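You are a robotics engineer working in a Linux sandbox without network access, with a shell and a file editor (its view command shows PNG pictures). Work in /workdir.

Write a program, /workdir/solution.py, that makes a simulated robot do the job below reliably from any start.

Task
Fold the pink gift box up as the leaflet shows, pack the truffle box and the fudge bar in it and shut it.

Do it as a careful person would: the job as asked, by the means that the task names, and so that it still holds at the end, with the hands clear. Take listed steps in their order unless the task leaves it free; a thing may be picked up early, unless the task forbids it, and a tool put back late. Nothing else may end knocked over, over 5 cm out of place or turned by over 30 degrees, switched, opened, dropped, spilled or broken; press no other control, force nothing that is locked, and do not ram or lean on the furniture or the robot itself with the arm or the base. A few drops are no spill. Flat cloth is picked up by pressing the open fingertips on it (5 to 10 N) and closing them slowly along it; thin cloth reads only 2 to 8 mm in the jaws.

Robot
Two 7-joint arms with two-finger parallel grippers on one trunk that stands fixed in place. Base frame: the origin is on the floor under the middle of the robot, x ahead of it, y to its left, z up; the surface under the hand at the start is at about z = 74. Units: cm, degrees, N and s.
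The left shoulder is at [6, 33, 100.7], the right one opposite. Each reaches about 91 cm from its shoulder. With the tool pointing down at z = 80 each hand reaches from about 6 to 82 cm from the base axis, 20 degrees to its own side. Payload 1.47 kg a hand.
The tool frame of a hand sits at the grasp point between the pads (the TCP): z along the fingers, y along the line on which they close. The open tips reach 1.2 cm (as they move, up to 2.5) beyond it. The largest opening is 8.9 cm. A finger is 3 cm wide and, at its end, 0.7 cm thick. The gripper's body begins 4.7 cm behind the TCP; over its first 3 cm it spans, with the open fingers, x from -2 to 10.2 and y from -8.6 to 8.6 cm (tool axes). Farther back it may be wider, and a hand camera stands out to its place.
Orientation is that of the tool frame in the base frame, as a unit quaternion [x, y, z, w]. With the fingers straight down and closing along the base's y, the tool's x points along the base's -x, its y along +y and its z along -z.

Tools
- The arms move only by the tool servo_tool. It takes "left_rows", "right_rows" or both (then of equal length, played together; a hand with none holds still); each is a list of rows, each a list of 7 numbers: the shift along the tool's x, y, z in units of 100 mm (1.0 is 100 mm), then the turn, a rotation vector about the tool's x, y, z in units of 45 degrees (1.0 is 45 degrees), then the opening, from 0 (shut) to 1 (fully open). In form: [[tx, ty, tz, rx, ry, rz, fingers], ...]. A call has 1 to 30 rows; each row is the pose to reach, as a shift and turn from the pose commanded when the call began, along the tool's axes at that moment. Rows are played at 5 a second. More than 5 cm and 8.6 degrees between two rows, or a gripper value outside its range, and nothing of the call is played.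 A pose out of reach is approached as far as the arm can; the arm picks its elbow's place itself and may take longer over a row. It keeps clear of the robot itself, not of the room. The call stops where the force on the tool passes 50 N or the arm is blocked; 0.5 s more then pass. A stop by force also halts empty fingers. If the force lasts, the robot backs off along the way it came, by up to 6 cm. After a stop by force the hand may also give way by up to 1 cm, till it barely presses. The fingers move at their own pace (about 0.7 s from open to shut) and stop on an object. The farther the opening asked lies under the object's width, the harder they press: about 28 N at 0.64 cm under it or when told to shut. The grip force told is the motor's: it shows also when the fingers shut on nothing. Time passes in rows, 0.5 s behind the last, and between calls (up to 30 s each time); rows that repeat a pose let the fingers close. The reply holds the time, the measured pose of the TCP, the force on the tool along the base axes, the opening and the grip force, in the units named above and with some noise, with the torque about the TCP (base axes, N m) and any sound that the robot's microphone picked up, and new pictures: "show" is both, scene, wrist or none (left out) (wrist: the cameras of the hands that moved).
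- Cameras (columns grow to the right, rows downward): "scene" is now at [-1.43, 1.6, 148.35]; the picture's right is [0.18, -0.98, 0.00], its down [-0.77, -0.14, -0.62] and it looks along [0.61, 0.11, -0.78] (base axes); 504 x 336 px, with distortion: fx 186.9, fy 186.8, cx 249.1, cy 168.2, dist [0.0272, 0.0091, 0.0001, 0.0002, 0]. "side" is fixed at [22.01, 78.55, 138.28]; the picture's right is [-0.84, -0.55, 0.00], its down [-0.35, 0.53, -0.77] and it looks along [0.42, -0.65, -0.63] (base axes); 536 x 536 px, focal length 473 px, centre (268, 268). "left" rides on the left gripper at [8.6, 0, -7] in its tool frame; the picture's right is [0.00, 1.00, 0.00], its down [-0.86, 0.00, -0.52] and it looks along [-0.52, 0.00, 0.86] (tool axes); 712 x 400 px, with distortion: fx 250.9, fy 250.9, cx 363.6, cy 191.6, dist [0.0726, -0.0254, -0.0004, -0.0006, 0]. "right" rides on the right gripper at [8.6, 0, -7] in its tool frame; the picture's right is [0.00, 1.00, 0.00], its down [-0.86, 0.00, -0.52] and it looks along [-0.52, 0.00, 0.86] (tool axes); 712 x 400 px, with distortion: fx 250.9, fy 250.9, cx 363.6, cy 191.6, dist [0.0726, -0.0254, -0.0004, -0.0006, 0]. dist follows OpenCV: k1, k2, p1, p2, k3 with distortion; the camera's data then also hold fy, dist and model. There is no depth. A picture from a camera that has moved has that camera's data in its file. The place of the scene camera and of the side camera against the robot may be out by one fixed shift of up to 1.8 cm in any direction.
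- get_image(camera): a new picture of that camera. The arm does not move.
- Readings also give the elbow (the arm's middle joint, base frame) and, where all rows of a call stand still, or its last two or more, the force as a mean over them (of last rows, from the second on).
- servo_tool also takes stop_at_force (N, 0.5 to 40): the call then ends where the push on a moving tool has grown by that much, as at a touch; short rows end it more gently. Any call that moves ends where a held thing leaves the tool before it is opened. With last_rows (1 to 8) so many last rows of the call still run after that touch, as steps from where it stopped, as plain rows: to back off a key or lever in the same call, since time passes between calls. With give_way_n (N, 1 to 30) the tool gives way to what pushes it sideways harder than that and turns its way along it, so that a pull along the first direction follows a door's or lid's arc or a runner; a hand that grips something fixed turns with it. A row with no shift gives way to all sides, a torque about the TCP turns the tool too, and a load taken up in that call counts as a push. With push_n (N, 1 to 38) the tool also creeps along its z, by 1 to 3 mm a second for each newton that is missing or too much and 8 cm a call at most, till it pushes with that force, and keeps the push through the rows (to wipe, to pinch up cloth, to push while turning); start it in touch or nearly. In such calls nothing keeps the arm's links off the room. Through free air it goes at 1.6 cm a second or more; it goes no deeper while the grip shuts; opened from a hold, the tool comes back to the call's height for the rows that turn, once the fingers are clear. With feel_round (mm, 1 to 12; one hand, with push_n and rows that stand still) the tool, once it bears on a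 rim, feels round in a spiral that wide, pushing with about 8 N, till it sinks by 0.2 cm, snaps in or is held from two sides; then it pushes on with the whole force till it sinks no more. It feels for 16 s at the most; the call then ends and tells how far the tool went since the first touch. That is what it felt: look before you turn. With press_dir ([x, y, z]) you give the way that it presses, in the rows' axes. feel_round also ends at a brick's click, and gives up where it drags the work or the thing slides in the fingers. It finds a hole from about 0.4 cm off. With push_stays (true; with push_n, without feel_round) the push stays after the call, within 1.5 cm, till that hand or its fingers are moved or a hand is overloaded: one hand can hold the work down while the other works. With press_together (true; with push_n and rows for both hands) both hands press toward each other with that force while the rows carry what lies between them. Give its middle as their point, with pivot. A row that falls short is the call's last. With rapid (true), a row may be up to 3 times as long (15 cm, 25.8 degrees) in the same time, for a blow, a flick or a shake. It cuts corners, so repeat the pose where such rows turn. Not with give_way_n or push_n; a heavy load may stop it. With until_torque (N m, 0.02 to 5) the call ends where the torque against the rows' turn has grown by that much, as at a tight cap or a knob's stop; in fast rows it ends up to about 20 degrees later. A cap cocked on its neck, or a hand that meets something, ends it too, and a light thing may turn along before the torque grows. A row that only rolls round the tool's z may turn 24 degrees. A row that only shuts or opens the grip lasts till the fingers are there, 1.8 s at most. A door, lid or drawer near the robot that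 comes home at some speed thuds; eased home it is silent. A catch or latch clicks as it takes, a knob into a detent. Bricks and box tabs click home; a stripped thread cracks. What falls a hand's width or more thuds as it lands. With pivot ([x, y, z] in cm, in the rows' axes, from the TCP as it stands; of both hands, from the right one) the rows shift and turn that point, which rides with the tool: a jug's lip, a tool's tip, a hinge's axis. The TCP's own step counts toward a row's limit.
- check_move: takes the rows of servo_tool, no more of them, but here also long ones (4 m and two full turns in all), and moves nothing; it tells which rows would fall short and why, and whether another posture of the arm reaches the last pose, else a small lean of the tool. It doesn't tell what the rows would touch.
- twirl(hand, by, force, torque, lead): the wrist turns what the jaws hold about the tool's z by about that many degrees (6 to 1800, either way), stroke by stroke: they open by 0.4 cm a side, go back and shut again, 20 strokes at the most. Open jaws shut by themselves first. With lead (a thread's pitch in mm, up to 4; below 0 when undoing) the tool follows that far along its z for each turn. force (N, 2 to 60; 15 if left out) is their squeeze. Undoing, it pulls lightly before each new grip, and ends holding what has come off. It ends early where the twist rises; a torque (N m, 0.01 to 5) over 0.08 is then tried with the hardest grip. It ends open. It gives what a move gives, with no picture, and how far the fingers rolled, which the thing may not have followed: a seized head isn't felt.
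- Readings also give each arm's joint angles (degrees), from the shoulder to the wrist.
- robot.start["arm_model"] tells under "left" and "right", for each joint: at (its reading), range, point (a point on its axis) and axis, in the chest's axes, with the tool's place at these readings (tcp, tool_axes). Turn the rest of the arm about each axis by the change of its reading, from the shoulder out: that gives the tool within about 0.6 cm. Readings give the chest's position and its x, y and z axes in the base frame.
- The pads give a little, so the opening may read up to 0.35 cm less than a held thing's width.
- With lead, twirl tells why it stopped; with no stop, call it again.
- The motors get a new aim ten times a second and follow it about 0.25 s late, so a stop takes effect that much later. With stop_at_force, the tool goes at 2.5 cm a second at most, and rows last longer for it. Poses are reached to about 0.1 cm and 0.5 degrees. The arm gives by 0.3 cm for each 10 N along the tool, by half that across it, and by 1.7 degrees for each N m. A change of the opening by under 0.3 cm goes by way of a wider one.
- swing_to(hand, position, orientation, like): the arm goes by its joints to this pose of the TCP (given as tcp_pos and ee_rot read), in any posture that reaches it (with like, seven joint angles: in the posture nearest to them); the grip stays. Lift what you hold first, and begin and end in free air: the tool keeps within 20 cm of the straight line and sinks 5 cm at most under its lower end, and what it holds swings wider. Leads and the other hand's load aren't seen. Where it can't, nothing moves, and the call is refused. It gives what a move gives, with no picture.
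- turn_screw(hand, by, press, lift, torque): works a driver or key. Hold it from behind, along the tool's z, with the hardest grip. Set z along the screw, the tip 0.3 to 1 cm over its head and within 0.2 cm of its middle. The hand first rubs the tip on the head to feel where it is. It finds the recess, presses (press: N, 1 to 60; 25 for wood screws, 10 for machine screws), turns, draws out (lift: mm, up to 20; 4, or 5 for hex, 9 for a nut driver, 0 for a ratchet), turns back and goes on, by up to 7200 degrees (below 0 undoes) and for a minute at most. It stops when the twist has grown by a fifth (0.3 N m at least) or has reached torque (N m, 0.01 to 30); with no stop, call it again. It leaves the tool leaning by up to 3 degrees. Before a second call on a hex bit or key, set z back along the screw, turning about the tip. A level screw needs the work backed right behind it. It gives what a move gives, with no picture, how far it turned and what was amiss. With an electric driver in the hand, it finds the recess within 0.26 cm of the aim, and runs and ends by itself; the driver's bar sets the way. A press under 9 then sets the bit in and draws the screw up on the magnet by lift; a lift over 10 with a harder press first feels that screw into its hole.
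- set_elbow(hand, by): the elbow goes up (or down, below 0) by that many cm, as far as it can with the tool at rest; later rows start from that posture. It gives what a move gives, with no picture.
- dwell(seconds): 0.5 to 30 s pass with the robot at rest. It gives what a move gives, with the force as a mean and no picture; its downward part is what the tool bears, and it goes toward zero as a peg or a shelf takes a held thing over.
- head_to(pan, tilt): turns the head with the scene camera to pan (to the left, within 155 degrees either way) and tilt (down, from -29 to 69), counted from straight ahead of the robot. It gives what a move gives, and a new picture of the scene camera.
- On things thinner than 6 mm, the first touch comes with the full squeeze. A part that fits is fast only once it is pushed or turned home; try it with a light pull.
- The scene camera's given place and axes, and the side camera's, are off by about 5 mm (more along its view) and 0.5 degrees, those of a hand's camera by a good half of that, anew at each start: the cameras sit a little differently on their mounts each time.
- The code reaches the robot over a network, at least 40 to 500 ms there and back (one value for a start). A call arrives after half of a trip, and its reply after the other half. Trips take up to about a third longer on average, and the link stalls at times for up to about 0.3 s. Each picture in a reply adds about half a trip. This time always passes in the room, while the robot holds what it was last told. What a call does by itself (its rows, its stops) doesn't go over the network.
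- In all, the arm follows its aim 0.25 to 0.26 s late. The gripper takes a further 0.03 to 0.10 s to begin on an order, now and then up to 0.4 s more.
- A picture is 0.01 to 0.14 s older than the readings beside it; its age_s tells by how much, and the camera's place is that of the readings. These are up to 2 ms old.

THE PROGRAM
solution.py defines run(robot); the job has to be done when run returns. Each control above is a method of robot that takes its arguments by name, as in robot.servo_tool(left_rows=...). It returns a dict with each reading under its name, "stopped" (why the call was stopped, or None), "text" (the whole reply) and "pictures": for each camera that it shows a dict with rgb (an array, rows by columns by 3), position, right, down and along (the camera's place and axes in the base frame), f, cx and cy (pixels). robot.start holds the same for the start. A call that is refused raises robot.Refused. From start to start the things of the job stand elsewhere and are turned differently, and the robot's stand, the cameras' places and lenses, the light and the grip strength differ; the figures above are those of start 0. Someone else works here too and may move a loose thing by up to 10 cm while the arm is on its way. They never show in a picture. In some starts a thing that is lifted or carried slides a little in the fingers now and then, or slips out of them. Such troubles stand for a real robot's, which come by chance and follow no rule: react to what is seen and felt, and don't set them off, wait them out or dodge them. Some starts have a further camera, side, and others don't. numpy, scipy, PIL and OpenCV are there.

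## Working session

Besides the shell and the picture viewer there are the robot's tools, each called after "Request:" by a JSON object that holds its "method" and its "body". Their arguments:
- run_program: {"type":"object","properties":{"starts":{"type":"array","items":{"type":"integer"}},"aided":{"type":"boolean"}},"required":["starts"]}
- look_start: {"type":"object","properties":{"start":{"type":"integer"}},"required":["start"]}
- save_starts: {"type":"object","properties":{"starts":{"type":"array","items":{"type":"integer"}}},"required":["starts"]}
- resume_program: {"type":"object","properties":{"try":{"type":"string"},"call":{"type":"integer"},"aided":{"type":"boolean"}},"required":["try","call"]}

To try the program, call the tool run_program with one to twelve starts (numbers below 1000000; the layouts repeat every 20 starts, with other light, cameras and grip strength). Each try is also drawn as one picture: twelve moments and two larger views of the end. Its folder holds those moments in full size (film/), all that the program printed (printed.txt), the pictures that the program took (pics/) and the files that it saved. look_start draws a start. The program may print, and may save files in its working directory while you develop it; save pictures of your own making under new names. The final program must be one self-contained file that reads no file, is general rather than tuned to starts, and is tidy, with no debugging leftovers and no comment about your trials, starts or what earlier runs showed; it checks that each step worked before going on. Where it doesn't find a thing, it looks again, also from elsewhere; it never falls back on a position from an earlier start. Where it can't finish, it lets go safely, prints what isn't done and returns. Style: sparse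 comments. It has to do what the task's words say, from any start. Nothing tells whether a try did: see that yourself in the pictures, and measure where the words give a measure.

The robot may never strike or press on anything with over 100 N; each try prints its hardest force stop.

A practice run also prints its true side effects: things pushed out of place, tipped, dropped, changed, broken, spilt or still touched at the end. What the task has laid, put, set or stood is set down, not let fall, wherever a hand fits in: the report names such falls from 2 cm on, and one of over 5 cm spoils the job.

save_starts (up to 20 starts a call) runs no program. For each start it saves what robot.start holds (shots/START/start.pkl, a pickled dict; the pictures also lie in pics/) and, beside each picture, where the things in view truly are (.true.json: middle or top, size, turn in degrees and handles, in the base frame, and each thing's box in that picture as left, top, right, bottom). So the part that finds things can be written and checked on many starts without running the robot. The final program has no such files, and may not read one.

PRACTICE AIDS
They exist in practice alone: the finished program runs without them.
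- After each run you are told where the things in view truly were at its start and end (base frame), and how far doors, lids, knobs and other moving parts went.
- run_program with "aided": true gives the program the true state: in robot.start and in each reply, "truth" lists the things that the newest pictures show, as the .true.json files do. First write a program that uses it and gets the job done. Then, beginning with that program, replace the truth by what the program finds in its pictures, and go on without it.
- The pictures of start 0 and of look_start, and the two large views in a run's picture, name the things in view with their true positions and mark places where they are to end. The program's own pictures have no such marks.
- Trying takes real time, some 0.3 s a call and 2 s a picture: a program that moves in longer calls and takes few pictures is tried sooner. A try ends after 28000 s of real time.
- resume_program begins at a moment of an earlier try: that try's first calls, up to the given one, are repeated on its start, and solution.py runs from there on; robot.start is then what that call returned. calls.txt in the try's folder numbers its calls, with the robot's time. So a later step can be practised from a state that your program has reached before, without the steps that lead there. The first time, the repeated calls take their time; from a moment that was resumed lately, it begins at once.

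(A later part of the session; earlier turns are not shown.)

```bash
cd /workdir/dev; wc -l *.py | tail -40; cat sides.py
```

```text
    14 t16.py
    13 t17.py
     9 t18.py
    16 t19.py
    14 t20.py
    12 t21.py
    15 t22.py
    29 t23.py
    16 t24.py
    11 t25.py
    18 t26.py
     9 t27.py
    14 t28.py
    30 t29.py
    18 t3.py
     7 t30.py
    36 t31.py
    10 t32.py
    12 t33.py
    13 t34.py
    11 t35.py
    17 t4.py
    24 t5.py
    17 t6.py
    17 t7.py
    50 t8.py
    19 t9.py
   112 table.py
    25 tools.py
    14 vt.py
   238 walls.py
   169 work.py
    32 x1.py
   102 x2.py
    13 x3.py
    18 x4.py
    38 x5.py
    26 x6.py
    17 x7.py
  3165 total


def ear_path(box, side, end):
    s, back = SIGN[side], end == "back"
    crease = box.crease(f"{side} {end} ear", (s * EAR_U, HALF_V + 4.2 if back else -HALF_V - 3.7))
    path = []
    for a in steps(-24 if back else -80, 140 if back else 168, 12):
        swing = np.radians(np.interp(a, [40, 130], [0, 40]) if back else 0)
        lean, roll = (42, np.interp(a, [20, 70], [-28 * s, 0])) if back else (np.interp(a, [-50, 20], [0, 22]), 0)
        path.append(pushing(crease, a, 4.4, leaning([s * np.cos(swing), -np.sin(swing)], lean, roll)))
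    return path


def rolled(box, side, outer, inner):
    """The side wall with its outer part at one angle and its inner part pointing at another."""
    top = min((inner - outer) / 2, 90)
    return box.folded(**{side + " outer": outer, side + " top": top, side + " inner": inner - outer - top})


def one_finger(point, normal, R, w, finger):
    """Pose in which one finger of the open hand touches a plane at a point, pressing along its normal."""
    outline = (PAD_HALF, 0, 0), (PAD_HALF, PAD_THICK, 0), (1.1, 1.35, -1.0)
    corners = np.array([(-x, finger * (w / 2 + y), z) for x, y, z in outline]) @ R.T
    lead = corners @ normal
    weight = np.exp((lead - lead.max()) / 0.15)
    contact = weight @ corners / weight.sum()
    return finger_at(np.asarray(point, float) - contact - normal * (lead.max() - contact @ normal), R, w)


def nutcracker(point, normal, R, back, back_normal, most):
    """One finger presses at a point while the other reaches to the plane behind it."""
    finger = 1 if R[:, 1] @ back_normal > 0 else -1
    w = most
    for _ in range(2):
        pose = one_finger(point, normal, R, w, finger)
        tip = pose.p + R @ [0, -finger * w / 2, reach(w)]
        w = float(np.clip(w + (tip - back) @ back_normal / max(finger * R[:, 1] @ back_normal, 0.2), 0, most))
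    return one_finger(point, normal, R, w, finger)


def bend(box, side):
    return max(0.0, box[side + " top"] + box[side + " inner"])


def rise(box, side, u=SIDE_END):
    """The angle at which a point of the side flap stands, seen from the flap's foot."""
    R, t = box.placing(side + " inner")
    p = R @ flat([SIGN[side] * u, 0]) + t
    return np.degrees(np.arctan2(p[2] - CARD / 2, SIGN[side] * p[0] - HALF_U))


def flap_shapes(side):
    return [{side + " outer": outer, side + " top": 0.45 * bent, side + " inner": 0.55 * bent}
            for outer, bent in product(steps(0, 90, 7.5), (0, 15, 30, 45, 60, 80, 100, 120))]


def lift_path(box, side, top=98):
    """From below a side flap that stands off the table, up to upright."""
    crease, length, aside = box.crease(side + " outer"), SIDE_END - HALF_U, np.array([SIGN[side], 0, 0])
    path = [ramp(crease, a, length, 35, d, gap=0) for a, d in ((14, -1.5), (14, 1.4), (22, 1.7), (30, 2), (38, 2.2), (46, 2.3))]
    path += [pushing(crease, a, 10.6, leaning(crease.out, 35)) for a in steps(55, top + rise(box, side, 21.4) - box[side + " outer"])]
    return [path[0].moved(aside + UP)] + path


def roll_path(box, side):
    """The top and the inner wall rolled over the ears, with the other finger backing the outer wall."""
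    s, wall = SIGN[side], box.crease(side + " outer")
    # Leaning far toward its own shoulder, the left hand would have a straight wrist.
    lean, v = (21, -2.4) if side == "left" else (35, -1.6)

    def turned(deg):
        return rot([0, s, 0], np.interp(deg, [180, 215], [20, 0])) @ leaning([0, -1], lean)

    def contact(deg):
        hinge = rolled(box, side, 92, deg).crease(side + " inner", (s * 17.8, v)).o
        r, normal = np.interp(deg, [110, 140, 215, 240, 270], [3.7, 4.3, 4.6, 4.5, 3.5]), wall.along(deg + 90)
        return hinge + r * wall.along(deg) - normal * CARD / 2, normal

    first = 105 + min(bend(box, side), 40)
    point, normal = contact(first)
    a, b = Pose(point, leaning(wall.out, 35), 0), Pose(point, turned(first), 0)
    turning, rolling = [touching(point, normal, a.towards(b, k).R) for k in np.linspace(0, 1, 9)], []
    for deg in np.r_[np.linspace(first, 180, 8)[1:], steps(180, 270, 7)[1:]]:
        back = wall.at(90, 3) + np.interp(deg, [140, 190], [1.5, -0.15]) * wall.out
        rolling.append(nutcracker(*contact(deg), turned(deg), back, -wall.out, np.interp(deg, [first, max(150, first + 20)], [0, 7])))
    return turning, rolling


def side_scoop(side, tries=0):
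    crease, length = BLANK.crease(side + " outer"), TAB_END - HALF_U
    path = scoop(crease, length, 97, 1.3, 0.45 + 0.1 * tries, 0.2, 6.0)
    return path, path[-2:-6:-1] + [ramp(crease, a, length, 35, depth, gap=6.0) for a, depth in ((55, 1.5), (42, 1.5), (36, 1), (36, -2))]


def side_stage():
    shape = BLANK.folded(front=88, back=62)
    poses = [("left", LID_GRIP.pose(shape).back(7.5))]
    for side in HANDS:
        poses += [(side, q) for q in (side_scoop(side)[0][0], ear_path(shape, side, "back")[0], roll_path(shape, side)[1][-1])]
    return Stage((53, 16, -90), (-90,), shape, poses, [(0, -HALF_V - 1)])


def fold_ears(job):
    bring(job, side_stage())
    for side in ("right", "left"):
        ends = [end for end in ("back", "front") if job.box[f"{side} {end} ear"] < 60]
        if not ends:
            continue
        grip = FRONT_GRIP[OTHER[side]]
        grip.take(job, front=88)
        for end in ends:
            path = ear_path(job.box, side, end)
            back = path[-2:-9 if end == "back" else -10:-1]
            job.prepare(side, path + back)
            job.hover(side, path[0], 8, 2)
            job.move(side, path + path[-1:] * 3, cm=2.5)
            job.move(side, back, cm=3)
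            job.park(side, 7, 3)
            job.see({f"{side} {end} ear": 72 if end == "back" else 87}, cameras=[side])
        grip.leave(job)


def raise_sides(job):
    bring(job, side_stage(), 4)
    for side in HANDS:
        if job.box[side + " outer"] > 30:
            continue
        grip, (path, back) = FRONT_GRIP[OTHER[side]], side_scoop(side, job.tries)
        if rise(job.box, side) > 14:
            path = lift_path(job.box, side)
            back = path[:0:-1]
        grip.take(job, front=80)
        job.hover(side, path[0], 0, 6)
        job.see()
        job.move(side, [path[0].moved(UP)])
        job.move(side, path + path[-1:] * 3)
        job.move(side, back, cm=3)
        job.park(side, 3, 3)
        job.see({side + " outer": 45}, flap_shapes(side), cameras=[side])
        grip.set(job, front=91)
        grip.leave(job)
        job.box = job.box.folded(front=84)


def latched(side):
    return {side + " outer": 90, side + " top": 80, side + " inner": 99, side + " front ear": 90, side + " back ear": 90}


def latch(job, side, pose, before):
    """Squeeze the double wall flat and stroke it downward until its tabs click into their slots."""
    arms = job.arms
    for k in range(20):
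        gap, q = max(arms.width(side) - (0.05 if k % 3 else 0.3), 1.0) if k else 2.2, pose.moved(-0.2 * min(k, 2) * UP)
        job.move(side, [q.but(w=gap)] * 3 + [q.but(w=0)] * 3)
        if arms.width(side) > 1.15:
            continue
        rest, level = arms.aim[side].but(w=0.45), arms.pose(side).p[2]
        loaded = rest.moved(-job.give(side) @ (17 * UP))
        arms.must({side: [rest] * 3})
        for stroke in (0.9, 1.3, 1.7, 2.1):
            arms.must({side: [loaded.moved(-stroke * UP)] * 3}, cm=0.5)
            if arms.clicks >= before + 2 or level - arms.pose(side).p[2] > 1.1 or arms.force(side)[2] > 30:
                break
        arms.must({side: [arms.aim[side].but(w=1.4)] * 3})
        if arms.clicks > before:
            break
    job.move(side, [pose.but(w=3.5)] * 2 + [pose.but(w=3.5).back(4)])
    return arms.clicks > before


def roll_side(job, side):
    first = OTHER[side] + " inner" not in job.settled
    grip = LID_GRIP if first else FRONT_GRIP[OTHER[side]]
    if bend(job.box, side) > 45:
        raise Stop(f"the {side} wall has sprung out and curled")
    grip.take(job, **({"back": 68} if first else {"front": 84}))
    path = lift_path(job.box, side)
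    whole = path + sum(roll_path(job.box, side), [])
    job.prepare(side, whole + [whole[-1].moved(-2 * UP), whole[-1].back(4)])
    job.hover(side, path[0], 0, 6)
    job.move(side, path + path[-1:] * 2, cm=2.5)
    if first:
        grip.set(job, back=91, lid=job.box["lid"] + 2)
    turning, rolling = roll_path(job.box, side)
    job.move(side, turning + turning[-1:] * 2, cm=2.5)
    job.box = job.box.folded(**{side + " top": job.box[side + " top"] + 6, side + " inner": job.box[side + " inner"] + 5,
                                side + " front ear": 90, side + " back ear": 90})
    job.see({side + " outer": 90})
    if job.box[side + " outer"] < 75:
        raise Stop(f"the {side} wall did not come up")
    clicks = job.arms.clicks
    for part in (rolling[:9], rolling[9:15], rolling[15:-3]):
        if not job.arms.go({side: [job.box.pose(q) for q in part + part[-1:] * 2]}, cm=2.5):
            nearest = np.argmin([np.linalg.norm(q.p - job.here(side).p) for q in part])
            job.move(side, part[nearest:] + part[-1:] * 2, cm=1.5, deg=4)
        if np.linalg.norm(job.arms.force(side)) > 28:
            raise Stop(f"the {side} inner wall jammed")
    if latch(job, side, rolling[-1].moved(-0.7 * UP), clicks):
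        job.settled.update(latched(side))
    job.park(side, 5, 2)
    grip.leave(job)
    job.box = job.box.folded(lid=0, back=84, **latched(side))
```

```bash
cd /workdir/dev; cat main.py work.py
```

```text
TRIES = 4


class Step:
    """A part of the job, how to tell that it is done, and the shapes that it may leave the box in."""

    def __init__(self, words, act, done, *shapes):
        self.words, self.act, self.done, self.shapes = words, act, done, shapes


def both_sides(box, *parts):
    return min(box[f"{side} {part}"] for side in HANDS for part in parts)


STEPS = [Step("finding the flat box", survey, lambda job: job.table is not None),
         Step("folding the front wall up", raise_front, lambda job: job.box["front"] > 77 - 3 * job.tries, sweep("front")),
         Step("folding the back wall up", raise_back, lambda job: job.box["back"] > 55, sweep("back")),
         Step("folding the ears in", fold_ears, lambda job: both_sides(job.box, "front ear", "back ear") > 60),
         Step("folding the side walls up", raise_sides, lambda job: both_sides(job.box, "outer") > 30, *map(flap_shapes, HANDS)),
         *[Step(f"rolling the {side} wall in", partial(roll_side, side=side), lambda job, side=side: side + " inner" in job.settled,
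                sweep("back"), flap_shapes(side)) for side in ("right", "left")],
         *[Step(f"packing the {name}", partial(pack, name=name), lambda job, name=name: name in job.packed) for name in SWEETS],
         Step("shutting the lid", close_up, lambda job: is_shut(job.box) and job.lid_felt > 87,
              LID_SHAPES, sweep("left wing"), sweep("right wing"))]


def draw_back(job):
    """Let go, and take the hands away from the box."""
    for hand in HANDS:
        job.arms.resync(hand)
    job.arms.go({hand: [q.but(w=max(q.w, job.arms.width(hand) + 2))] * 3 for hand, q in job.arms.aim.items()})
    for hand, (back, up) in product(HANDS if job.table else (), ((5, 5), (0, 9))):
        with suppress(Stop):
            if not job.parked(hand):
                job.park(hand, back, up)


def attempt(job, step):
    for tries in range(TRIES):
        job.tries = tries
        try:
            if tries and job.table:
                job.see({}, *step.shapes, cameras=list(job.mounts))
            if not step.done(job):
                step.act(job)
            if step.done(job):
                return True
            print(f"{step.words}: it did not work")
        except (Stop, job.robot.Refused) as trouble:
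            print(f"{step.words}: {trouble}")
            draw_back(job)
    return False


def run(robot):
    job = Job(robot)
    for k, step in enumerate(STEPS):
        if not attempt(job, step):
            return print("Not done:", ", ".join(rest.words for rest in STEPS[k:]))
    print("The box is folded, packed and shut.")


JOINT_GIVE = np.array([3e-6, 2e-5, 8e-6, 8e-6, 5e-5, 3e-5, 5e-5])
OTHER = {"left": "right", "right": "left"}
MIDDLE = np.array([0.0, 5.5, 0.0])
TABLE_HEIGHT = 74.0


class Job:
    """The arms, the cameras and what is known of the box. Poses given to its methods are in the box's frame."""

    def __init__(self, robot):
        self.robot, self.arms = robot, Arms(robot)
        self.mounts = {name: np.zeros(6) for name in (*HANDS, "scene")}
        self.casts = {name: np.zeros(2) for name in self.mounts}
        self.box, self.table, self.settled, self.packed = None, None, set(), {}
        self.tries, self.back_creased, self.lid_felt = 0, False, 0.0

    def view(self, name):
        view = View(name, self.robot.get_image(camera=name)["pictures"][name], self.mounts[name], self.casts[name])
        view.overlook([shape for hand in HANDS for shape in hand_shapes(self.arms.pose(hand))]
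                      + [self.box.at(list(product((u - 2.6, u + 2.6), (-6, 6), (CARD, CARD + SWEET[2])))) for u in self.packed.values()])
        return view

    def refit(self, views, box):
        return fit(views, box, {name: 4.0 for name in box.angles if name not in self.settled})

    def read(self, views, box, changed, shapes):
        judge = Judge(views, box)
        box = scanned = self.refit(views, box.folded(**changed))
        for guesses in (*shapes, *map(sweep, changed)):
            scanned = judge.scan(scanned, guesses)
        if scanned.angles != box.angles:
            box = max(box, self.refit(views, scanned), key=judge.score)
        return box, judge.trusts(box)

    def see(self, changed={}, *shapes, cameras=HANDS, reach=(12, 24)):
        """Find the box anew, with the creases that were changed and the other shapes it may have; returns how far it had moved."""
        old, views = self.box, [self.view(name) for name in cameras]
        box, sure = self.read(views, old, changed, shapes)
        if not sure:
            views += [self.view(name) for name in self.mounts if name not in cameras]
            judge = Judge(views, old)
            found = self.read(views, search(views, old.folded(**changed), *reach, 1.5), changed, shapes)[0]
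            box = max(box, found, key=judge.score)
            if not judge.trusts(box):
                box = max(box, self.read(views, find_box(views, box), changed, shapes)[0], key=judge.score)
                if not judge.trusts(box, 0.1):
                    raise Stop("the box is not to be seen as it should be")
        self.box = box
        return np.linalg.norm(box.o - old.o) + abs(wrapped(box.yaw - old.yaw)) / 4

    def move(self, hand, path, **options):
        self.move_both({hand: [path] if isinstance(path, Pose) else path}, **options)

    def move_both(self, paths, **options):
        self.arms.must({hand: [self.box.pose(q) for q in path] for hand, path in paths.items()}, **options)

    def here(self, hand):
        aim = self.arms.aim[hand]
        return Pose(self.box.local(aim.p), self.box.R.T @ aim.R, aim.w)

    def prepare(self, hand, path):
        """With the hand at its lookout, get the arm ready for a path and for the way back."""
        if self.parked(hand):
            way = [self.box.pose(q) for q in (path[0].back(5), *path, path[-1].back(5))]
            self.arms.prepare(hand, way, [way[-1].but(p=self.lookout(hand).p)])

    def way(self, a, b):
        """From one pose in the room to another, over the lid if that stands in between."""
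        rim = self.box.at(outline(self.box))
        gaps = np.linalg.norm(np.linspace(a.p, b.p, 12)[:, None] - rim[rim[:, 2] > self.box.o[2] + 13], axis=-1).min(1, initial=99)
        over = [q.but(p=[*q.p[:2], rim[:, 2].max() + 9]) for q in (a, b)]
        return over * bool(gaps.min() < min(7, gaps[0] - 2, gaps[-1] - 2)) + [b, b]

    def fly(self, hand, goal, *first):
        """Through free air, going on from where the arm runs out of reach; returns by how much the goal was missed."""
        arms = self.arms
        start = first[-1] if first else arms.aim[hand]
        if not arms.go({hand: [*first, *self.way(start, goal)]}, cm=4.8, deg=8.4) and not arms.last["stopped"]:
            arms.go({hand: self.way(arms.aim[hand], goal)}, cm=4.8, deg=8.4)
        return np.linalg.norm(arms.aim[hand].p - goal.p) + angle_between(arms.aim[hand].R, goal.R) / 4

    def hover(self, hand, pose, back=6.0, up=5.0):
        if self.fly(hand, self.box.pose(pose.back(back).moved(up * UP))) > 3:
            raise Stop(f"the {hand} hand could not get to the box")

    def approach(self, aim, back=6.0, up=5.0):
        """Hover short of the poses that aim gives for the box, until the box is seen to stay where it is."""
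        for _ in range(3):
            for hand, pose in aim(self.box).items():
                self.hover(hand, pose, back, up)
            if self.see() < 1.5:
                return aim(self.box)
        raise Stop("the box does not stay in its place")

    def lookout(self, hand):
        """A pose on the hand's own side, clear of the box, from which its camera sees the box."""
        side = -SIGN[hand]
        x, y, z = self.box.o
        far = Pose([np.clip(x - 4, 36, 52), y + 26 * side, z + 22], leaning([0, side], 55), MAX_OPEN)
        near = Pose(far.p - [0, 5 * side, 0], leaning([0, side], 35), MAX_OPEN)
        return far.towards(near, min(1, self.table.overreach(far.p, far.R[:, 2]) / 11))

    def park(self, hand, back=6.0, up=5.0):
        q, goal = self.arms.aim[hand], self.lookout(hand)
        if np.linalg.norm(self.box.at(outline(self.box)) - q.p, axis=1).min() > 12:
            back = up = 0.0
        q = q.back(back)
        end = goal if angle_between(q.R, goal.R) < 68 else goal.but(R=q.R)
        self.fly(hand, end, q, q.moved(up * UP))
        if np.linalg.norm(self.arms.aim[hand].p - goal.p) > 12:
            raise Stop(f"the {hand} hand could not be drawn back")
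        if angle_between(self.arms.aim[hand].R, goal.R) > 1 or self.arms.awkward(hand, goal, 35):
            self.arms.swing(hand, goal)

    def parked(self, hand):
        return np.linalg.norm(self.arms.aim[hand].p - self.lookout(hand).p) < 4

    def park_both(self):
        for hand in HANDS:
            if not self.parked(hand):
                self.park(hand)

    def give(self, hand):
        jacobian = self.arms.chain[hand].forward(np.radians(self.arms.joints(hand)))[2][:3]
        return (jacobian * JOINT_GIVE) @ jacobian.T

    def press(self, hands, force):
        """Bear straight down, making up for the way the arms give."""
        arms, felt = self.arms, {h: np.zeros(3) for h in hands}
        for _ in range(4):
            arms.must({h: [arms.aim[h].moved(-0.85 * self.give(h) @ (force * UP - felt[h]))] * 5 for h in hands})
            felt = {h: arms.force(h) for h in hands}
            if all(abs(f[2] - force) < 0.15 * force + 0.5 and np.linalg.norm(f[:2]) < 0.1 * force + 0.7 for f in felt.values()):
                break

    @contextmanager
    def holding_down(self, hand, pose, force=18.0):
        self.move(hand, [pose.moved([0, 0, 1.5]), pose.moved([0, 0, 0.4]), pose, pose])
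        rest = self.arms.aim[hand]
        self.press([hand], force)
        yield
        self.arms.must({hand: [rest, rest, rest.moved(0.5 * UP), rest.moved(2 * UP)]})


def survey(job):
    """Find the blank, learn from it how the cameras sit, and map the table."""
    arms, job.box = job.arms, Box(0, 0, TABLE_HEIGHT, 0)
    views = [View(name, job.robot.start["pictures"][name], cast=job.casts[name]) for name in job.mounts]
    calibrate(job, views)
    table = Table(views, job.box, arms.chain)
    for k, (dx, dy, height, turn, lean) in enumerate(((-6, 15, 18, 125, 0), (-4, 26, 21, 70, 50), (0, 15, 16, 20, 20))):
        poses = {}
        for hand in HANDS:
            side, shoulder = -SIGN[hand], arms.chain[hand].shoulder * [1, 1, 0]
            out = (job.box.at(MIDDLE) + [dx, side * dy, 0] - shoulder) * [1, 1, 0]
            p, R = shoulder + unit(out) * np.clip(np.linalg.norm(out), 38, 60), leaning(-rot(UP, -side * turn) @ out, lean)
            poses[hand] = Pose(p + [0, -min(table.overreach(p, R[:, 2]), 12), TABLE_HEIGHT + height], R, MAX_OPEN)
            if k == 0:
                arms.swing(hand, poses[hand])
        if k > 0:
            arms.go({hand: [pose] * 4 for hand, pose in poses.items()}, cm=4.8, deg=8.4)
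        views += [job.view(name) for name in (job.mounts if k == 1 else HANDS)]
    calibrate(job, views)
    job.box = fit(views, job.box, {}, job.mounts, (9, 6, 4, 3, 2, 2, 2, 2))
    if not Judge(views, job.box).trusts(job.box):
        raise Stop("the flat box was not found")
    job.table = Table(views, job.box, arms.chain)
```

```bash
cd /workdir/dev; cat table.py grips.py
```

```text
CARD_TONE = (0.34, 0.0)
GRID = np.stack(np.meshgrid(np.arange(0.0, 120), np.arange(-70.0, 110), indexing="ij"), -1)


def disc(size):
    return cv2.getStructuringElement(cv2.MORPH_ELLIPSE, (size, size))


def find_box(views, like):
    """The box, wherever the most pink lies on the table."""
    cells = flat(GRID, like.o[2])
    pink = np.sum([sample(view.evidence, view.project(cells)) for view in views], 0)
    x, y = GRID[np.unravel_index(cv2.GaussianBlur(np.maximum(pink, 0), (0, 0), 10).argmax(), pink.shape)]
    rough = search(views, Box(x, y, like.o[2], 0, like.angles), 18, 180, 3)
    return fit(views, search(views, rough, 4, 12, 1), {})


def colour_cast(views, blank):
    """How far the card's colour in these pictures is from its own."""
    tones = np.concatenate([sample(np.dstack([v.red, v.blue, v.pink]), v.project(blank.at(FACE_POINT))) for v in views])
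    tones = tones[tones[:, 2] > 0.6, :2]
    return np.median(tones, 0) - CARD_TONE if len(tones) > 30 else np.zeros(2)


def calibrate(job, views):
    """Find the blank, and take each camera's colour cast from it."""
    job.box = find_box(views, job.box)
    for name in job.mounts:
        own = [view for view in views if view.name == name]
        job.casts[name] = job.casts[name] + colour_cast(own, job.box)
        for view in own:
            view.set_cast(job.casts[name])


def distances(free):
    free = np.uint8(free)
    return cv2.distanceTransform(free, cv2.DIST_L2, 5) - cv2.distanceTransform(1 - free, cv2.DIST_L2, 5)


def rising(lack):
    return np.maximum(0, lack) * (1 + lack / 2)


def outline(box):
    R, t = placed(box)
    return box.local(np.einsum("nij,nj->ni", R[EDGE_PANEL], EDGE_POINT) + t[EDGE_PANEL])[::4]


class Stage:
    """What some of the work asks of the box's place: poses of the hands, points that must be on the table, points in the room to keep off."""

    def __init__(self, liked, turns, shape, poses, footing, shunned=()):
        self.liked, self.turns, self.poses, self.footing, self.shunned = liked, turns, poses, flat(footing), shunned
        self.rim = outline(shape)


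class Table:
    """The near edge, the left end at the wall, and how far each place is from anything that is not bare wood."""

    def __init__(self, views, blank, chains):
        self.z, self.chains = blank.o[2], chains
        cells = flat(GRID, self.z)
        steep = [np.linalg.norm(cells - view.pos, axis=-1) < 2.2 * (view.pos[2] - self.z) for view in views]
        bare = np.max([sample(view.wood, view.project(cells)) * near for view, near in zip(views, steep)], 0) > 0.5
        under = cv2.dilate(np.uint8(label_at(blank.local(cells)[..., :2]) >= 0), disc(3))
        bare = cv2.morphologyEx(np.uint8(bare) | under, cv2.MORPH_CLOSE, disc(3))
        parts = cv2.connectedComponents(cv2.morphologyEx(bare, cv2.MORPH_OPEN, disc(9)))[1]
        self.free = parts == np.bincount(parts[under > 0]).argmax()
        self.edge = float(np.median(self.free.argmax(0)[self.free.any(0)])) + 1
        self.wall = GRID[0, -1, 1] - np.percentile(self.free[self.free.any(1), ::-1].argmax(1), 25)
        outline = cv2.convexHull(cv2.findNonZero(np.uint8(self.free)))
        self.top = cv2.fillPoly(np.zeros(self.free.shape, np.float32), [outline], 1) * (GRID[..., 0] < self.edge + 52)
        # Only the leaflet, at the back of the table, stands higher than the sweets on their slab.
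        self.low, self.high = (distances(self.free | (GRID[..., 0] < self.edge + depth)) for depth in (3, 48))

    def holds(self, points):
        return sample(self.top, (points[..., :2] - GRID[0, 0])[..., ::-1])

    def room(self, points):
        cells = (points[..., :2] - GRID[0, 0])[..., ::-1]
        return np.where(points[..., 2] < self.z + 6, sample(self.low, cells, -9.0), sample(self.high, cells, -9.0)).min(-1)

    def overreach(self, points, along):
        """By how much the wrist is too near the wall, with the tool at these points."""
        return np.maximum(0, (points - WRIST * along)[..., 1] + 9 - self.wall)

    def strain(self, hand, points, along):
        return self.chains[hand].strain(points, along) + rising(self.overreach(points, along))

    def cost(self, stage, spots, yaw):
        def at(points):
            return spots[:, None] + np.asarray(points) @ rot(UP, yaw).T

        rim = at(stage.rim)
        lack = 2 * np.maximum(0, 2.5 - self.room(rim)) + sum(rising(10 - np.linalg.norm(rim - p, axis=-1).min(1)) for p in stage.shunned)
        lack += 4 * np.maximum(0, self.edge + 2 - at(stage.footing)[..., 0].min(1))
        for hand, q in stage.poses:
            z = q.R[:, 2]
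            fingers = at([q.p + 2 * z + s * (q.w / 2 + 1) * q.R[:, 1] for s in (-1, 1)])
            lack += rising(3.5 - self.room(fingers)) + np.maximum(0, 9 - self.room(at([q.p - 12 * z, q.p - 25 * z]))) / 2
            lack += self.strain(hand, at([q.p])[:, 0], rot(UP, yaw) @ z)
        return lack + 0.05 * np.linalg.norm(spots[:, :2] - stage.liked[:2], axis=1) + 0.04 * abs(wrapped(yaw - stage.liked[2]))

    def best_place(self, stage, box):
        """The best place for the work, and how much worse the box stands now."""
        spots = flat(list(product(np.arange(34.0, 72), np.arange(0.0, 48))), self.z)
        costs = np.array([self.cost(stage, spots, yaw) for yaw in stage.turns])
        i, j = np.unravel_index(costs.argmin(), costs.shape)
        askew = max(0, min(abs(wrapped(box.yaw - yaw)) for yaw in stage.turns) - 7)
        return Box(*spots[j], stage.turns[i], box.angles), self.cost(stage, box.o[None], box.yaw)[0] + askew - costs.min()


def astride(box, name, side, u, lean, w=0.0):
    """Fingers on both sides of an upright panel, leaning along it toward one side."""
    crease, end = box.crease(name, (u, PANELS[name][1][1])), np.array([SIGN[side], 0, 0])
    up, (cos, sin) = crease.along(box[name]), (np.cos(np.radians(lean)), np.sin(np.radians(lean)))
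    return finger_at(crease.at(box[name], 3.4 if name == "front" else 9.0), frame(-up * cos - end * sin, x=up * sin - end * cos)).but(w=w)


class Grip:
    """One hand's hold on the front wall or the lid."""

    def __init__(self, hand, name, u, lean, side=None):
        self.hand, self.name, self.u, self.lean, self.side = hand, name, u, lean, side or hand

    def pose(self, box, w=0.0):
        return astride(box, self.name, self.side, self.u, self.lean, w)

    def take(self, job, **angles):
        q = job.approach(lambda box: {self.hand: self.pose(box, 4.0 if self.name == "front" else 7.0)}, 7.5, 2)[self.hand]
        job.move(self.hand, [q.back(7.5), q, q] + [q.but(w=0)] * 3, cm=2.5)
        if not 0.1 < job.arms.width(self.hand) < 0.8:
            raise Stop(f"the {self.hand} hand missed the card")
        self.set(job, **angles)

    def set(self, job, **angles):
        """Bring the held panels to these angles and bear on them a little."""
        way = [job.box.folded(**{k: job.box[k] * (1 - s) + a * s for k, a in angles.items()}) for s in (0.25, 0.5, 0.75, 1, 1, 1)]
        job.move(self.hand, [self.pose(b).moved(-0.12 * UP) for b in way], cm=1.5, deg=4)
        job.box = way[-1]

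    def leave(self, job):
        job.move(self.hand, [job.here(self.hand).but(w=4.5)] * 3)
        job.park(self.hand, 8, 3)


FRONT_GRIP = {hand: Grip(hand, "front", 5 * SIGN[hand], 35) for hand in HANDS}
LID_GRIP = Grip("left", "lid", -8.8, 84)
CARRY_GRIPS = [Grip(hand, "front", u, lean) for hand, u, lean in product(HANDS, (4, -4), (0, 20))]


def plan_carry(job, goal, grips):
    """The grip and the way, clear of other things, that bring the box farthest toward its goal."""
    box, table, best = job.box.folded(front=88), job.table, (np.inf,)
    rim, base, held = outline(box), flat(PANELS["base"][3]), [grip.pose(box) for grip in grips]
    hovering = [job.box.pose(grip.pose(job.box).back(9)) for grip in grips]
    for dx, dy in product((0, -5), (0, 4, 8, 12, 17)):
        way = [Box(*(box.o + s * (goal.o - box.o) + np.array([dx, dy, 0]) * np.sin(np.pi * s)), box.yaw + s * wrapped(goal.yaw - box.yaw), box.angles)
               for s in np.linspace(0, 1, 13)]
        room, foot = table.room(np.array([b.at(rim) for b in way])), np.array([b.at(base)[:, 0].min() for b in way])
        lack = 5 * np.maximum(0, min(2.5, room[0], room[-1]) - room) + 2 * np.maximum(0, min(table.edge, foot[0]) - foot)
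        for grip, q, first in zip(grips, held, hovering):
            strain = [table.strain(grip.hand, r.p[None], r.R[:, 2])[0] for r in (first, *(b.pose(q) for b in way[1:]))]
            worst = np.maximum.accumulate(lack + strain) + 0.03 * np.hypot(dx, dy) + 0.2 * (grip.u < 0) + 0.5 * (grip.hand == "left")
            best = min(best, *((worst[n] + (12 - n) / 2 + np.linalg.norm(way[n].o - goal.o) / 4, grip, way[:n + 1]) for n in (12, 9, 6, 4)), key=lambda c: c[0])
    return best[1:]


def bring(job, stage, slack=1.0):
    """Slide the box by its front wall to a good place for the next work."""
    for _ in range(3):
        goal, worse = job.table.best_place(stage, job.box)
        if worse < slack:
            return
        rest, grip = job.box["front"], plan_carry(job, goal, CARRY_GRIPS)[0]
        grip.take(job, front=88)
        way, q = plan_carry(job, goal, [grip])[1], job.here(grip.hand)
        if job.arms.go({grip.hand: [b.pose(q.moved(0.25 * UP)) for b in way] + [way[-1].pose(q)] * 2}, cm=2, deg=4):
            job.box = way[-1]
        grip.leave(job)
        job.box = job.box.folded(front=rest)
        job.park_both()
        job.see(reach=(12, 45))
    if job.table.best_place(stage, job.box)[1] > 8:
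        raise Stop("the box could not be slid to where the hands can work on it")
```

```bash
cd /workdir/dev; cat motion.py kin.py; cat ls4 lf mv.py; ls /workdir | head -30
```

```text
class Stop(Exception):
    pass


class Pose:
    def __init__(self, p, R, w):
        self.p, self.R, self.w = np.array(p, float), np.array(R, float), float(w)

    def but(self, p=None, R=None, w=None):
        return Pose(self.p if p is None else p, self.R if R is None else R, self.w if w is None else w)

    def moved(self, d):
        return self.but(p=self.p + np.asarray(d, float))

    def back(self, cm):
        return self.moved(-cm * self.R[:, 2])

    def towards(self, other, s):
        turn = Rot.from_matrix(self.R.T @ other.R).as_rotvec()
        return Pose(self.p + s * (other.p - self.p), self.R @ Rot.from_rotvec(s * turn).as_matrix(),
                    self.w + s * (other.w - self.w))


class Arms:
    def __init__(self, robot):
        self.robot, self.last, self.clicks = robot, robot.start, 0
        self.chain = {h: Chain(robot.start, h) for h in HANDS}
        self.aim = {h: self.pose(h) for h in HANDS}

    def pose(self, h):
        r = self.last
        return Pose(r[h + "_tcp_pos"], Rot.from_quat(r[h + "_ee_rot"]).as_matrix(), r[h + "_gripper_width"])

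    def width(self, h):
        return self.last[h + "_gripper_width"]

    def force(self, h):
        return np.array(self.last.get(h + "_mean force", self.last[h + "_wrist_force"]), float)

    def joints(self, h):
        return np.array(self.last[h + "_joint angles"], float)

    def resync(self, h):
        self.aim[h] = self.pose(h).but(w=self.aim[h].w)

    def rows(self, h, poses):
        a = self.aim[h]
        return [[*map(float, a.R.T @ (q.p - a.p) / 10),
                 *map(float, np.degrees(Rot.from_matrix(a.R.T @ q.R).as_rotvec()) / 45),
                 float(np.clip(q.w / MAX_OPEN, 0, 1))] for q in poses]

    def densify(self, paths, cm, deg):
        n = max(len(v) for v in paths.values())
        paths = {h: list(v) + [v[-1]] * (n - len(v)) for h, v in paths.items()}
        out = {h: [] for h in paths}
        prev = {h: self.aim[h] for h in paths}
        for i in range(n):
            parts = max(max(np.linalg.norm(v[i].p - prev[h].p) / cm, angle_between(prev[h].R, v[i].R) / deg)
                        for h, v in paths.items())
            parts = max(1, int(np.ceil(parts - 1e-6)))
            for h, v in paths.items():
                out[h] += [prev[h].towards(v[i], (k + 1) / parts) for k in range(parts)]
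                prev[h] = v[i]
        return out

    def play(self, paths, **options):
        self.last = self.robot.servo_tool(**{h + "_rows": self.rows(h, v) for h, v in paths.items()}, **options)
        self.aim.update({h: v[-1] for h, v in paths.items()})
        self.clicks += str(self.last.get("heard", "")).count("click")

    def trim(self, h):
        """In free air, the measured pose shows how far the robot's own aim has drifted from the one kept here."""
        if np.linalg.norm(self.force(h)) < 1.5:
            pose = self.pose(h).but(w=self.aim[h].w)
            self.aim[h] = self.aim[h].towards(pose, 0.4 if np.linalg.norm(pose.p - self.aim[h].p) < 0.45 else 1)

    def short(self, h):
        miss = np.linalg.norm(self.pose(h).p - self.aim[h].p) + angle_between(self.pose(h).R, self.aim[h].R) / 4
        return h + " hand out of reach" in self.last["text"] and miss > 1.2

    def go(self, paths, cm=4.5, deg=8.0, carrying=False, **options):
        """Follow the paths; False where the move was stopped or fell short."""
        dense, elbows = self.densify({h: [v] if isinstance(v, Pose) else v for h, v in paths.items()}, cm, deg), [8]
        while len(next(iter(dense.values()))):
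            n = min(30, len(next(iter(dense.values()))))
            while n > 1 and any(angle_between(self.aim[h].R, q.R) > 150 for h, v in dense.items() for q in v[:n]):
                n -= 1
            resting = {h: [q] for h, q in self.aim.items()}
            self.play({h: v[:n] for h, v in dense.items()}, **options)
            stopped, text, short = self.last["stopped"] or "", self.last["text"], list(filter(self.short, dense))
            if not (stopped or short):
                dense = {h: v[n:] for h, v in dense.items()}
                continue
            for h in HANDS if stopped else short:
                self.resync(h)
            row = re.search(r"row (\d+)", stopped or text[text.index("out of reach"):])
            if row and "held thing left" in stopped and not carrying:
                n = int(row.group(1))
            elif row and not stopped and "robot's body" in text and elbows:
                n, self.last = int(row.group(1)) - 1, self.robot.set_elbow(hand=short[0], by=elbows.pop())
            else:
                return False
            dense = self.densify({**resting, **{h: v[n:] or v[-1:] for h, v in dense.items()}}, cm, deg)
        for h in paths:
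            self.trim(h)
        return True

    def must(self, paths, **options):
        if not self.go(paths, **options):
            raise Stop(f"the {' or '.join(paths)} hand was held up")

    def swing(self, h, pose, like=None):
        goal = dict(hand=h, position=pose.p.tolist(), orientation=Rot.from_matrix(pose.R).as_quat().tolist())
        for wish in (dict(like=np.degrees(self.chain[h].posture(pose)[0] if like is None else like).tolist()), {}):
            with suppress(self.robot.Refused):
                self.last = self.robot.swing_to(**goal, **wish)
                self.aim[h] = pose.but(w=self.aim[h].w)
                if self.last["stopped"]:
                    self.resync(h)
                break
        self.must({h: [pose] * 2})

    def prepare(self, h, path, after=()):
        """In free air, turn the elbow to where the path can be followed smoothly."""
        counts = [len(self.densify({h: part}, 4.8, 8.4)[h]) for part in (path[:1], path)]
        rate = partial(self.chain[h].roughness, poses=self.densify({h: [*path, *after]}, 4.8, 8.4)[h], work=range(*counts))
        now = rate(np.radians(self.joints(h)))
        if now > 25:
            cost, q = min(((rate(q) + 3 * far, q) for far, q in self.chain[h].swivels(self.aim[h])), key=lambda c: c[0])
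            if cost < 0.6 * now:
                self.swing(h, self.aim[h], q)

    def travel(self, h, pose):
        """Through free air: straight where the arm's posture stays much the same, else by its joints."""
        if not self.awkward(h, pose) and self.go({h: [pose] * 2}, cm=4.8, deg=8.4) and not self.awkward(h, pose, 35):
            return
        self.swing(h, pose)

    def awkward(self, h, pose, most=110):
        return np.abs(np.degrees(self.chain[h].posture(pose)[0]) - self.joints(h)).max() > most


POSTURE = np.array([0, 0.3, 1.0, 0, 0.3, 0, 0])
LEVER = np.array([1, 1, 1, 20, 20, 20.0])
WRIST = 24.7


class Chain:
    def __init__(self, start, hand):
        m = start["arm_model"][hand]
        o, C = np.array(start["chest position"], float), np.array(start["chest axes"], float).T
        self.q0 = np.radians(m["at"])
        self.lo, self.hi = np.radians(m["range"]).T
        self.points = o + np.array(m["point"]) @ C.T
        self.axes = np.array([unit(a) for a in m["axis"]]) @ C.T
        self.tcp = o + C @ np.array(m["tcp"])
        self.tool = Rot.from_matrix(C @ np.array(m["tool_axes"]).T).as_matrix()
        self.shoulder = self.points[0]

    def forward(self, q):
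        turns = Rot.from_rotvec(self.axes * (q - self.q0)[:, None]).as_matrix()
        R, t = np.eye(3), np.zeros(3)
        points, axes = np.empty((7, 3)), np.empty((7, 3))
        for i in range(7):
            points[i], axes[i] = R @ self.points[i] + t, R @ self.axes[i]
            R = R @ turns[i]
            t = points[i] - R @ self.points[i]
        p = R @ self.tcp + t
        return p, R @ self.tool, np.vstack([np.cross(axes, p - points).T, axes.T]), points

    def solve(self, pose, q, steps=40, pull=0.25):
        q = np.array(q, float)
        mid, half = (self.lo + self.hi) / 2, (self.hi - self.lo) / 2
        for _ in range(steps):
            p, R, J, _ = self.forward(q)
            err = np.r_[pose.p - p, Rot.from_matrix(pose.R @ R.T).as_rotvec()] * LEVER
            J = J * LEVER[:, None]
            inverse = J.T @ np.linalg.inv(J @ J.T + 0.5 * np.eye(6))
            step = inverse @ (err * min(1.0, 12 / max(np.linalg.norm(err), 1e-9)))
            if pull:
                slope = POSTURE * q + 3 * ((q - mid) / half) ** 9 / half
                step -= pull * (slope - np.linalg.pinv(J) @ (J @ slope))
            q = np.clip(q + np.clip(step, -0.4, 0.4), self.lo, self.hi)
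        p, R, _, _ = self.forward(q)
        miss = np.linalg.norm(pose.p - p) + angle_between(R, pose.R) / 3
        return q, miss, float(POSTURE @ q ** 2 / 2 + 0.3 * np.sum(((q - mid) / half) ** 10))

    def posture(self, pose):
        d = pose.p - WRIST * pose.R[:, 2] - self.shoulder
        first = np.arctan2(d[1], d[0]) * np.sign(self.axes[0][2])
        found = [self.solve(pose, np.r_[first, np.radians([25, 0, 110, 0, 50, roll])]) for roll in (-110, 0, 110)]
        return min(found, key=lambda f: 10 * max(f[1] - 0.1, 0) + f[2])

    def swivels(self, pose):
        """Postures for this pose with the elbow turned to either side, and how far the joints go for each."""
        found = [(0.0, self.posture(pose)[0])]
        for sign in (-1, 1):
            q, way = found[0][1], sign * np.array([1.0, 0, -1, 0, 0, 0, 0])
            for k in range(1, 15):
                free = np.linalg.svd(self.forward(q)[2])[2][-1]
                way = free * np.sign(free @ way)
                q = self.solve(pose, q + 0.15 * way, 2, 0)[0]
                found += [(0.15 * k, q)] * (k % 2 == 0)
        return found

    def roughness(self, q, poses, work):
        """How badly the arm follows poses from a posture, moving its joints as little as it can; work indexes those in touch."""
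        total = 0.0
        for k, pose in enumerate(poses):
            last, (q, miss, odd) = q, self.solve(pose, q, 3, 0)
            total += 5 * max(0, miss - 0.1)
            if k in work:
                _, _, J, points = self.forward(q)
                ease, elbow = np.linalg.svd(J * LEVER[:, None], compute_uv=False)[-1], points[3] - self.shoulder
                cramped = max(0, 14 - elbow[2]) + max(0, abs(elbow[1]) - 21)
                total += np.sum(((q - last) / 0.3) ** 4) + max(0, 3.5 - ease) ** 2 / 2 + (odd + cramped) / len(work)
        return total + odd / 2

    def strain(self, points, along):
        """By how much the wrist is too far out or too near the robot, with the tool at these points."""
        wrist = points - WRIST * along
        d = wrist - self.shoulder
        far = np.hypot(d @ along, np.linalg.norm(np.cross(d, along), axis=-1) - 7.6)
        near = np.minimum(np.linalg.norm(d[:, :2], axis=1), wrist[:, 0] + 2)
        return np.maximum(0, far - 58) ** 2 / 8 + np.maximum(0, 27 - near) / 2
#!/bin/bash
for d in $(ls /workdir/runs | grep "^$1"); do ./lf $d | grep -E "^==|>>|latch|overh|stopped|refused|thud|DONE|FAIL|#9" | grep -v "held thing left"; done
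#!/bin/bash
# compact log of given run folders
for d in "$@"; do echo "== $d"; sed -E 's/ e\[[^]]*\] a[0-9.]+//g' /workdir/runs/$d/log.txt | cut -c1-${W:-150} | grep -v "^   swing" | grep -v "^  approach .*[0-9] *| err" | sed -E 's/ real=.*\}//'; done
import pickle,sys,numpy as np
from scipy.spatial.transform import Rotation as Rot
def load(d):
    f=open('/workdir/runs/'+d+'/moves.pkl','rb'); o=[]
    try:
        while 1: o.append(pickle.load(f))
    except EOFError: return o
if __name__=='__main__':
    a,b=int(sys.argv[2]),int(sys.argv[3])
    for c,n,k,r in load(sys.argv[1]):
        if a<=c<=b:
            for h in ('left','right'):
                if h+'_rows' in k or k.get('hand')==h: print(c,h[0],len(k.get(h+'_rows',())),r[h+'_tcp_pos'],np.round(Rot.from_quat(r[h+'_ee_rot']).as_matrix()[:,2],2),np.round(r[h+'_joint angles']).astype(int),r[h+'_gripper_width'],r[h+'_wrist_force'],(r['stopped'] or '')[:40])
backup
dev
geom.py
pics
runs
shots
solution.py
start0
summ.py
```

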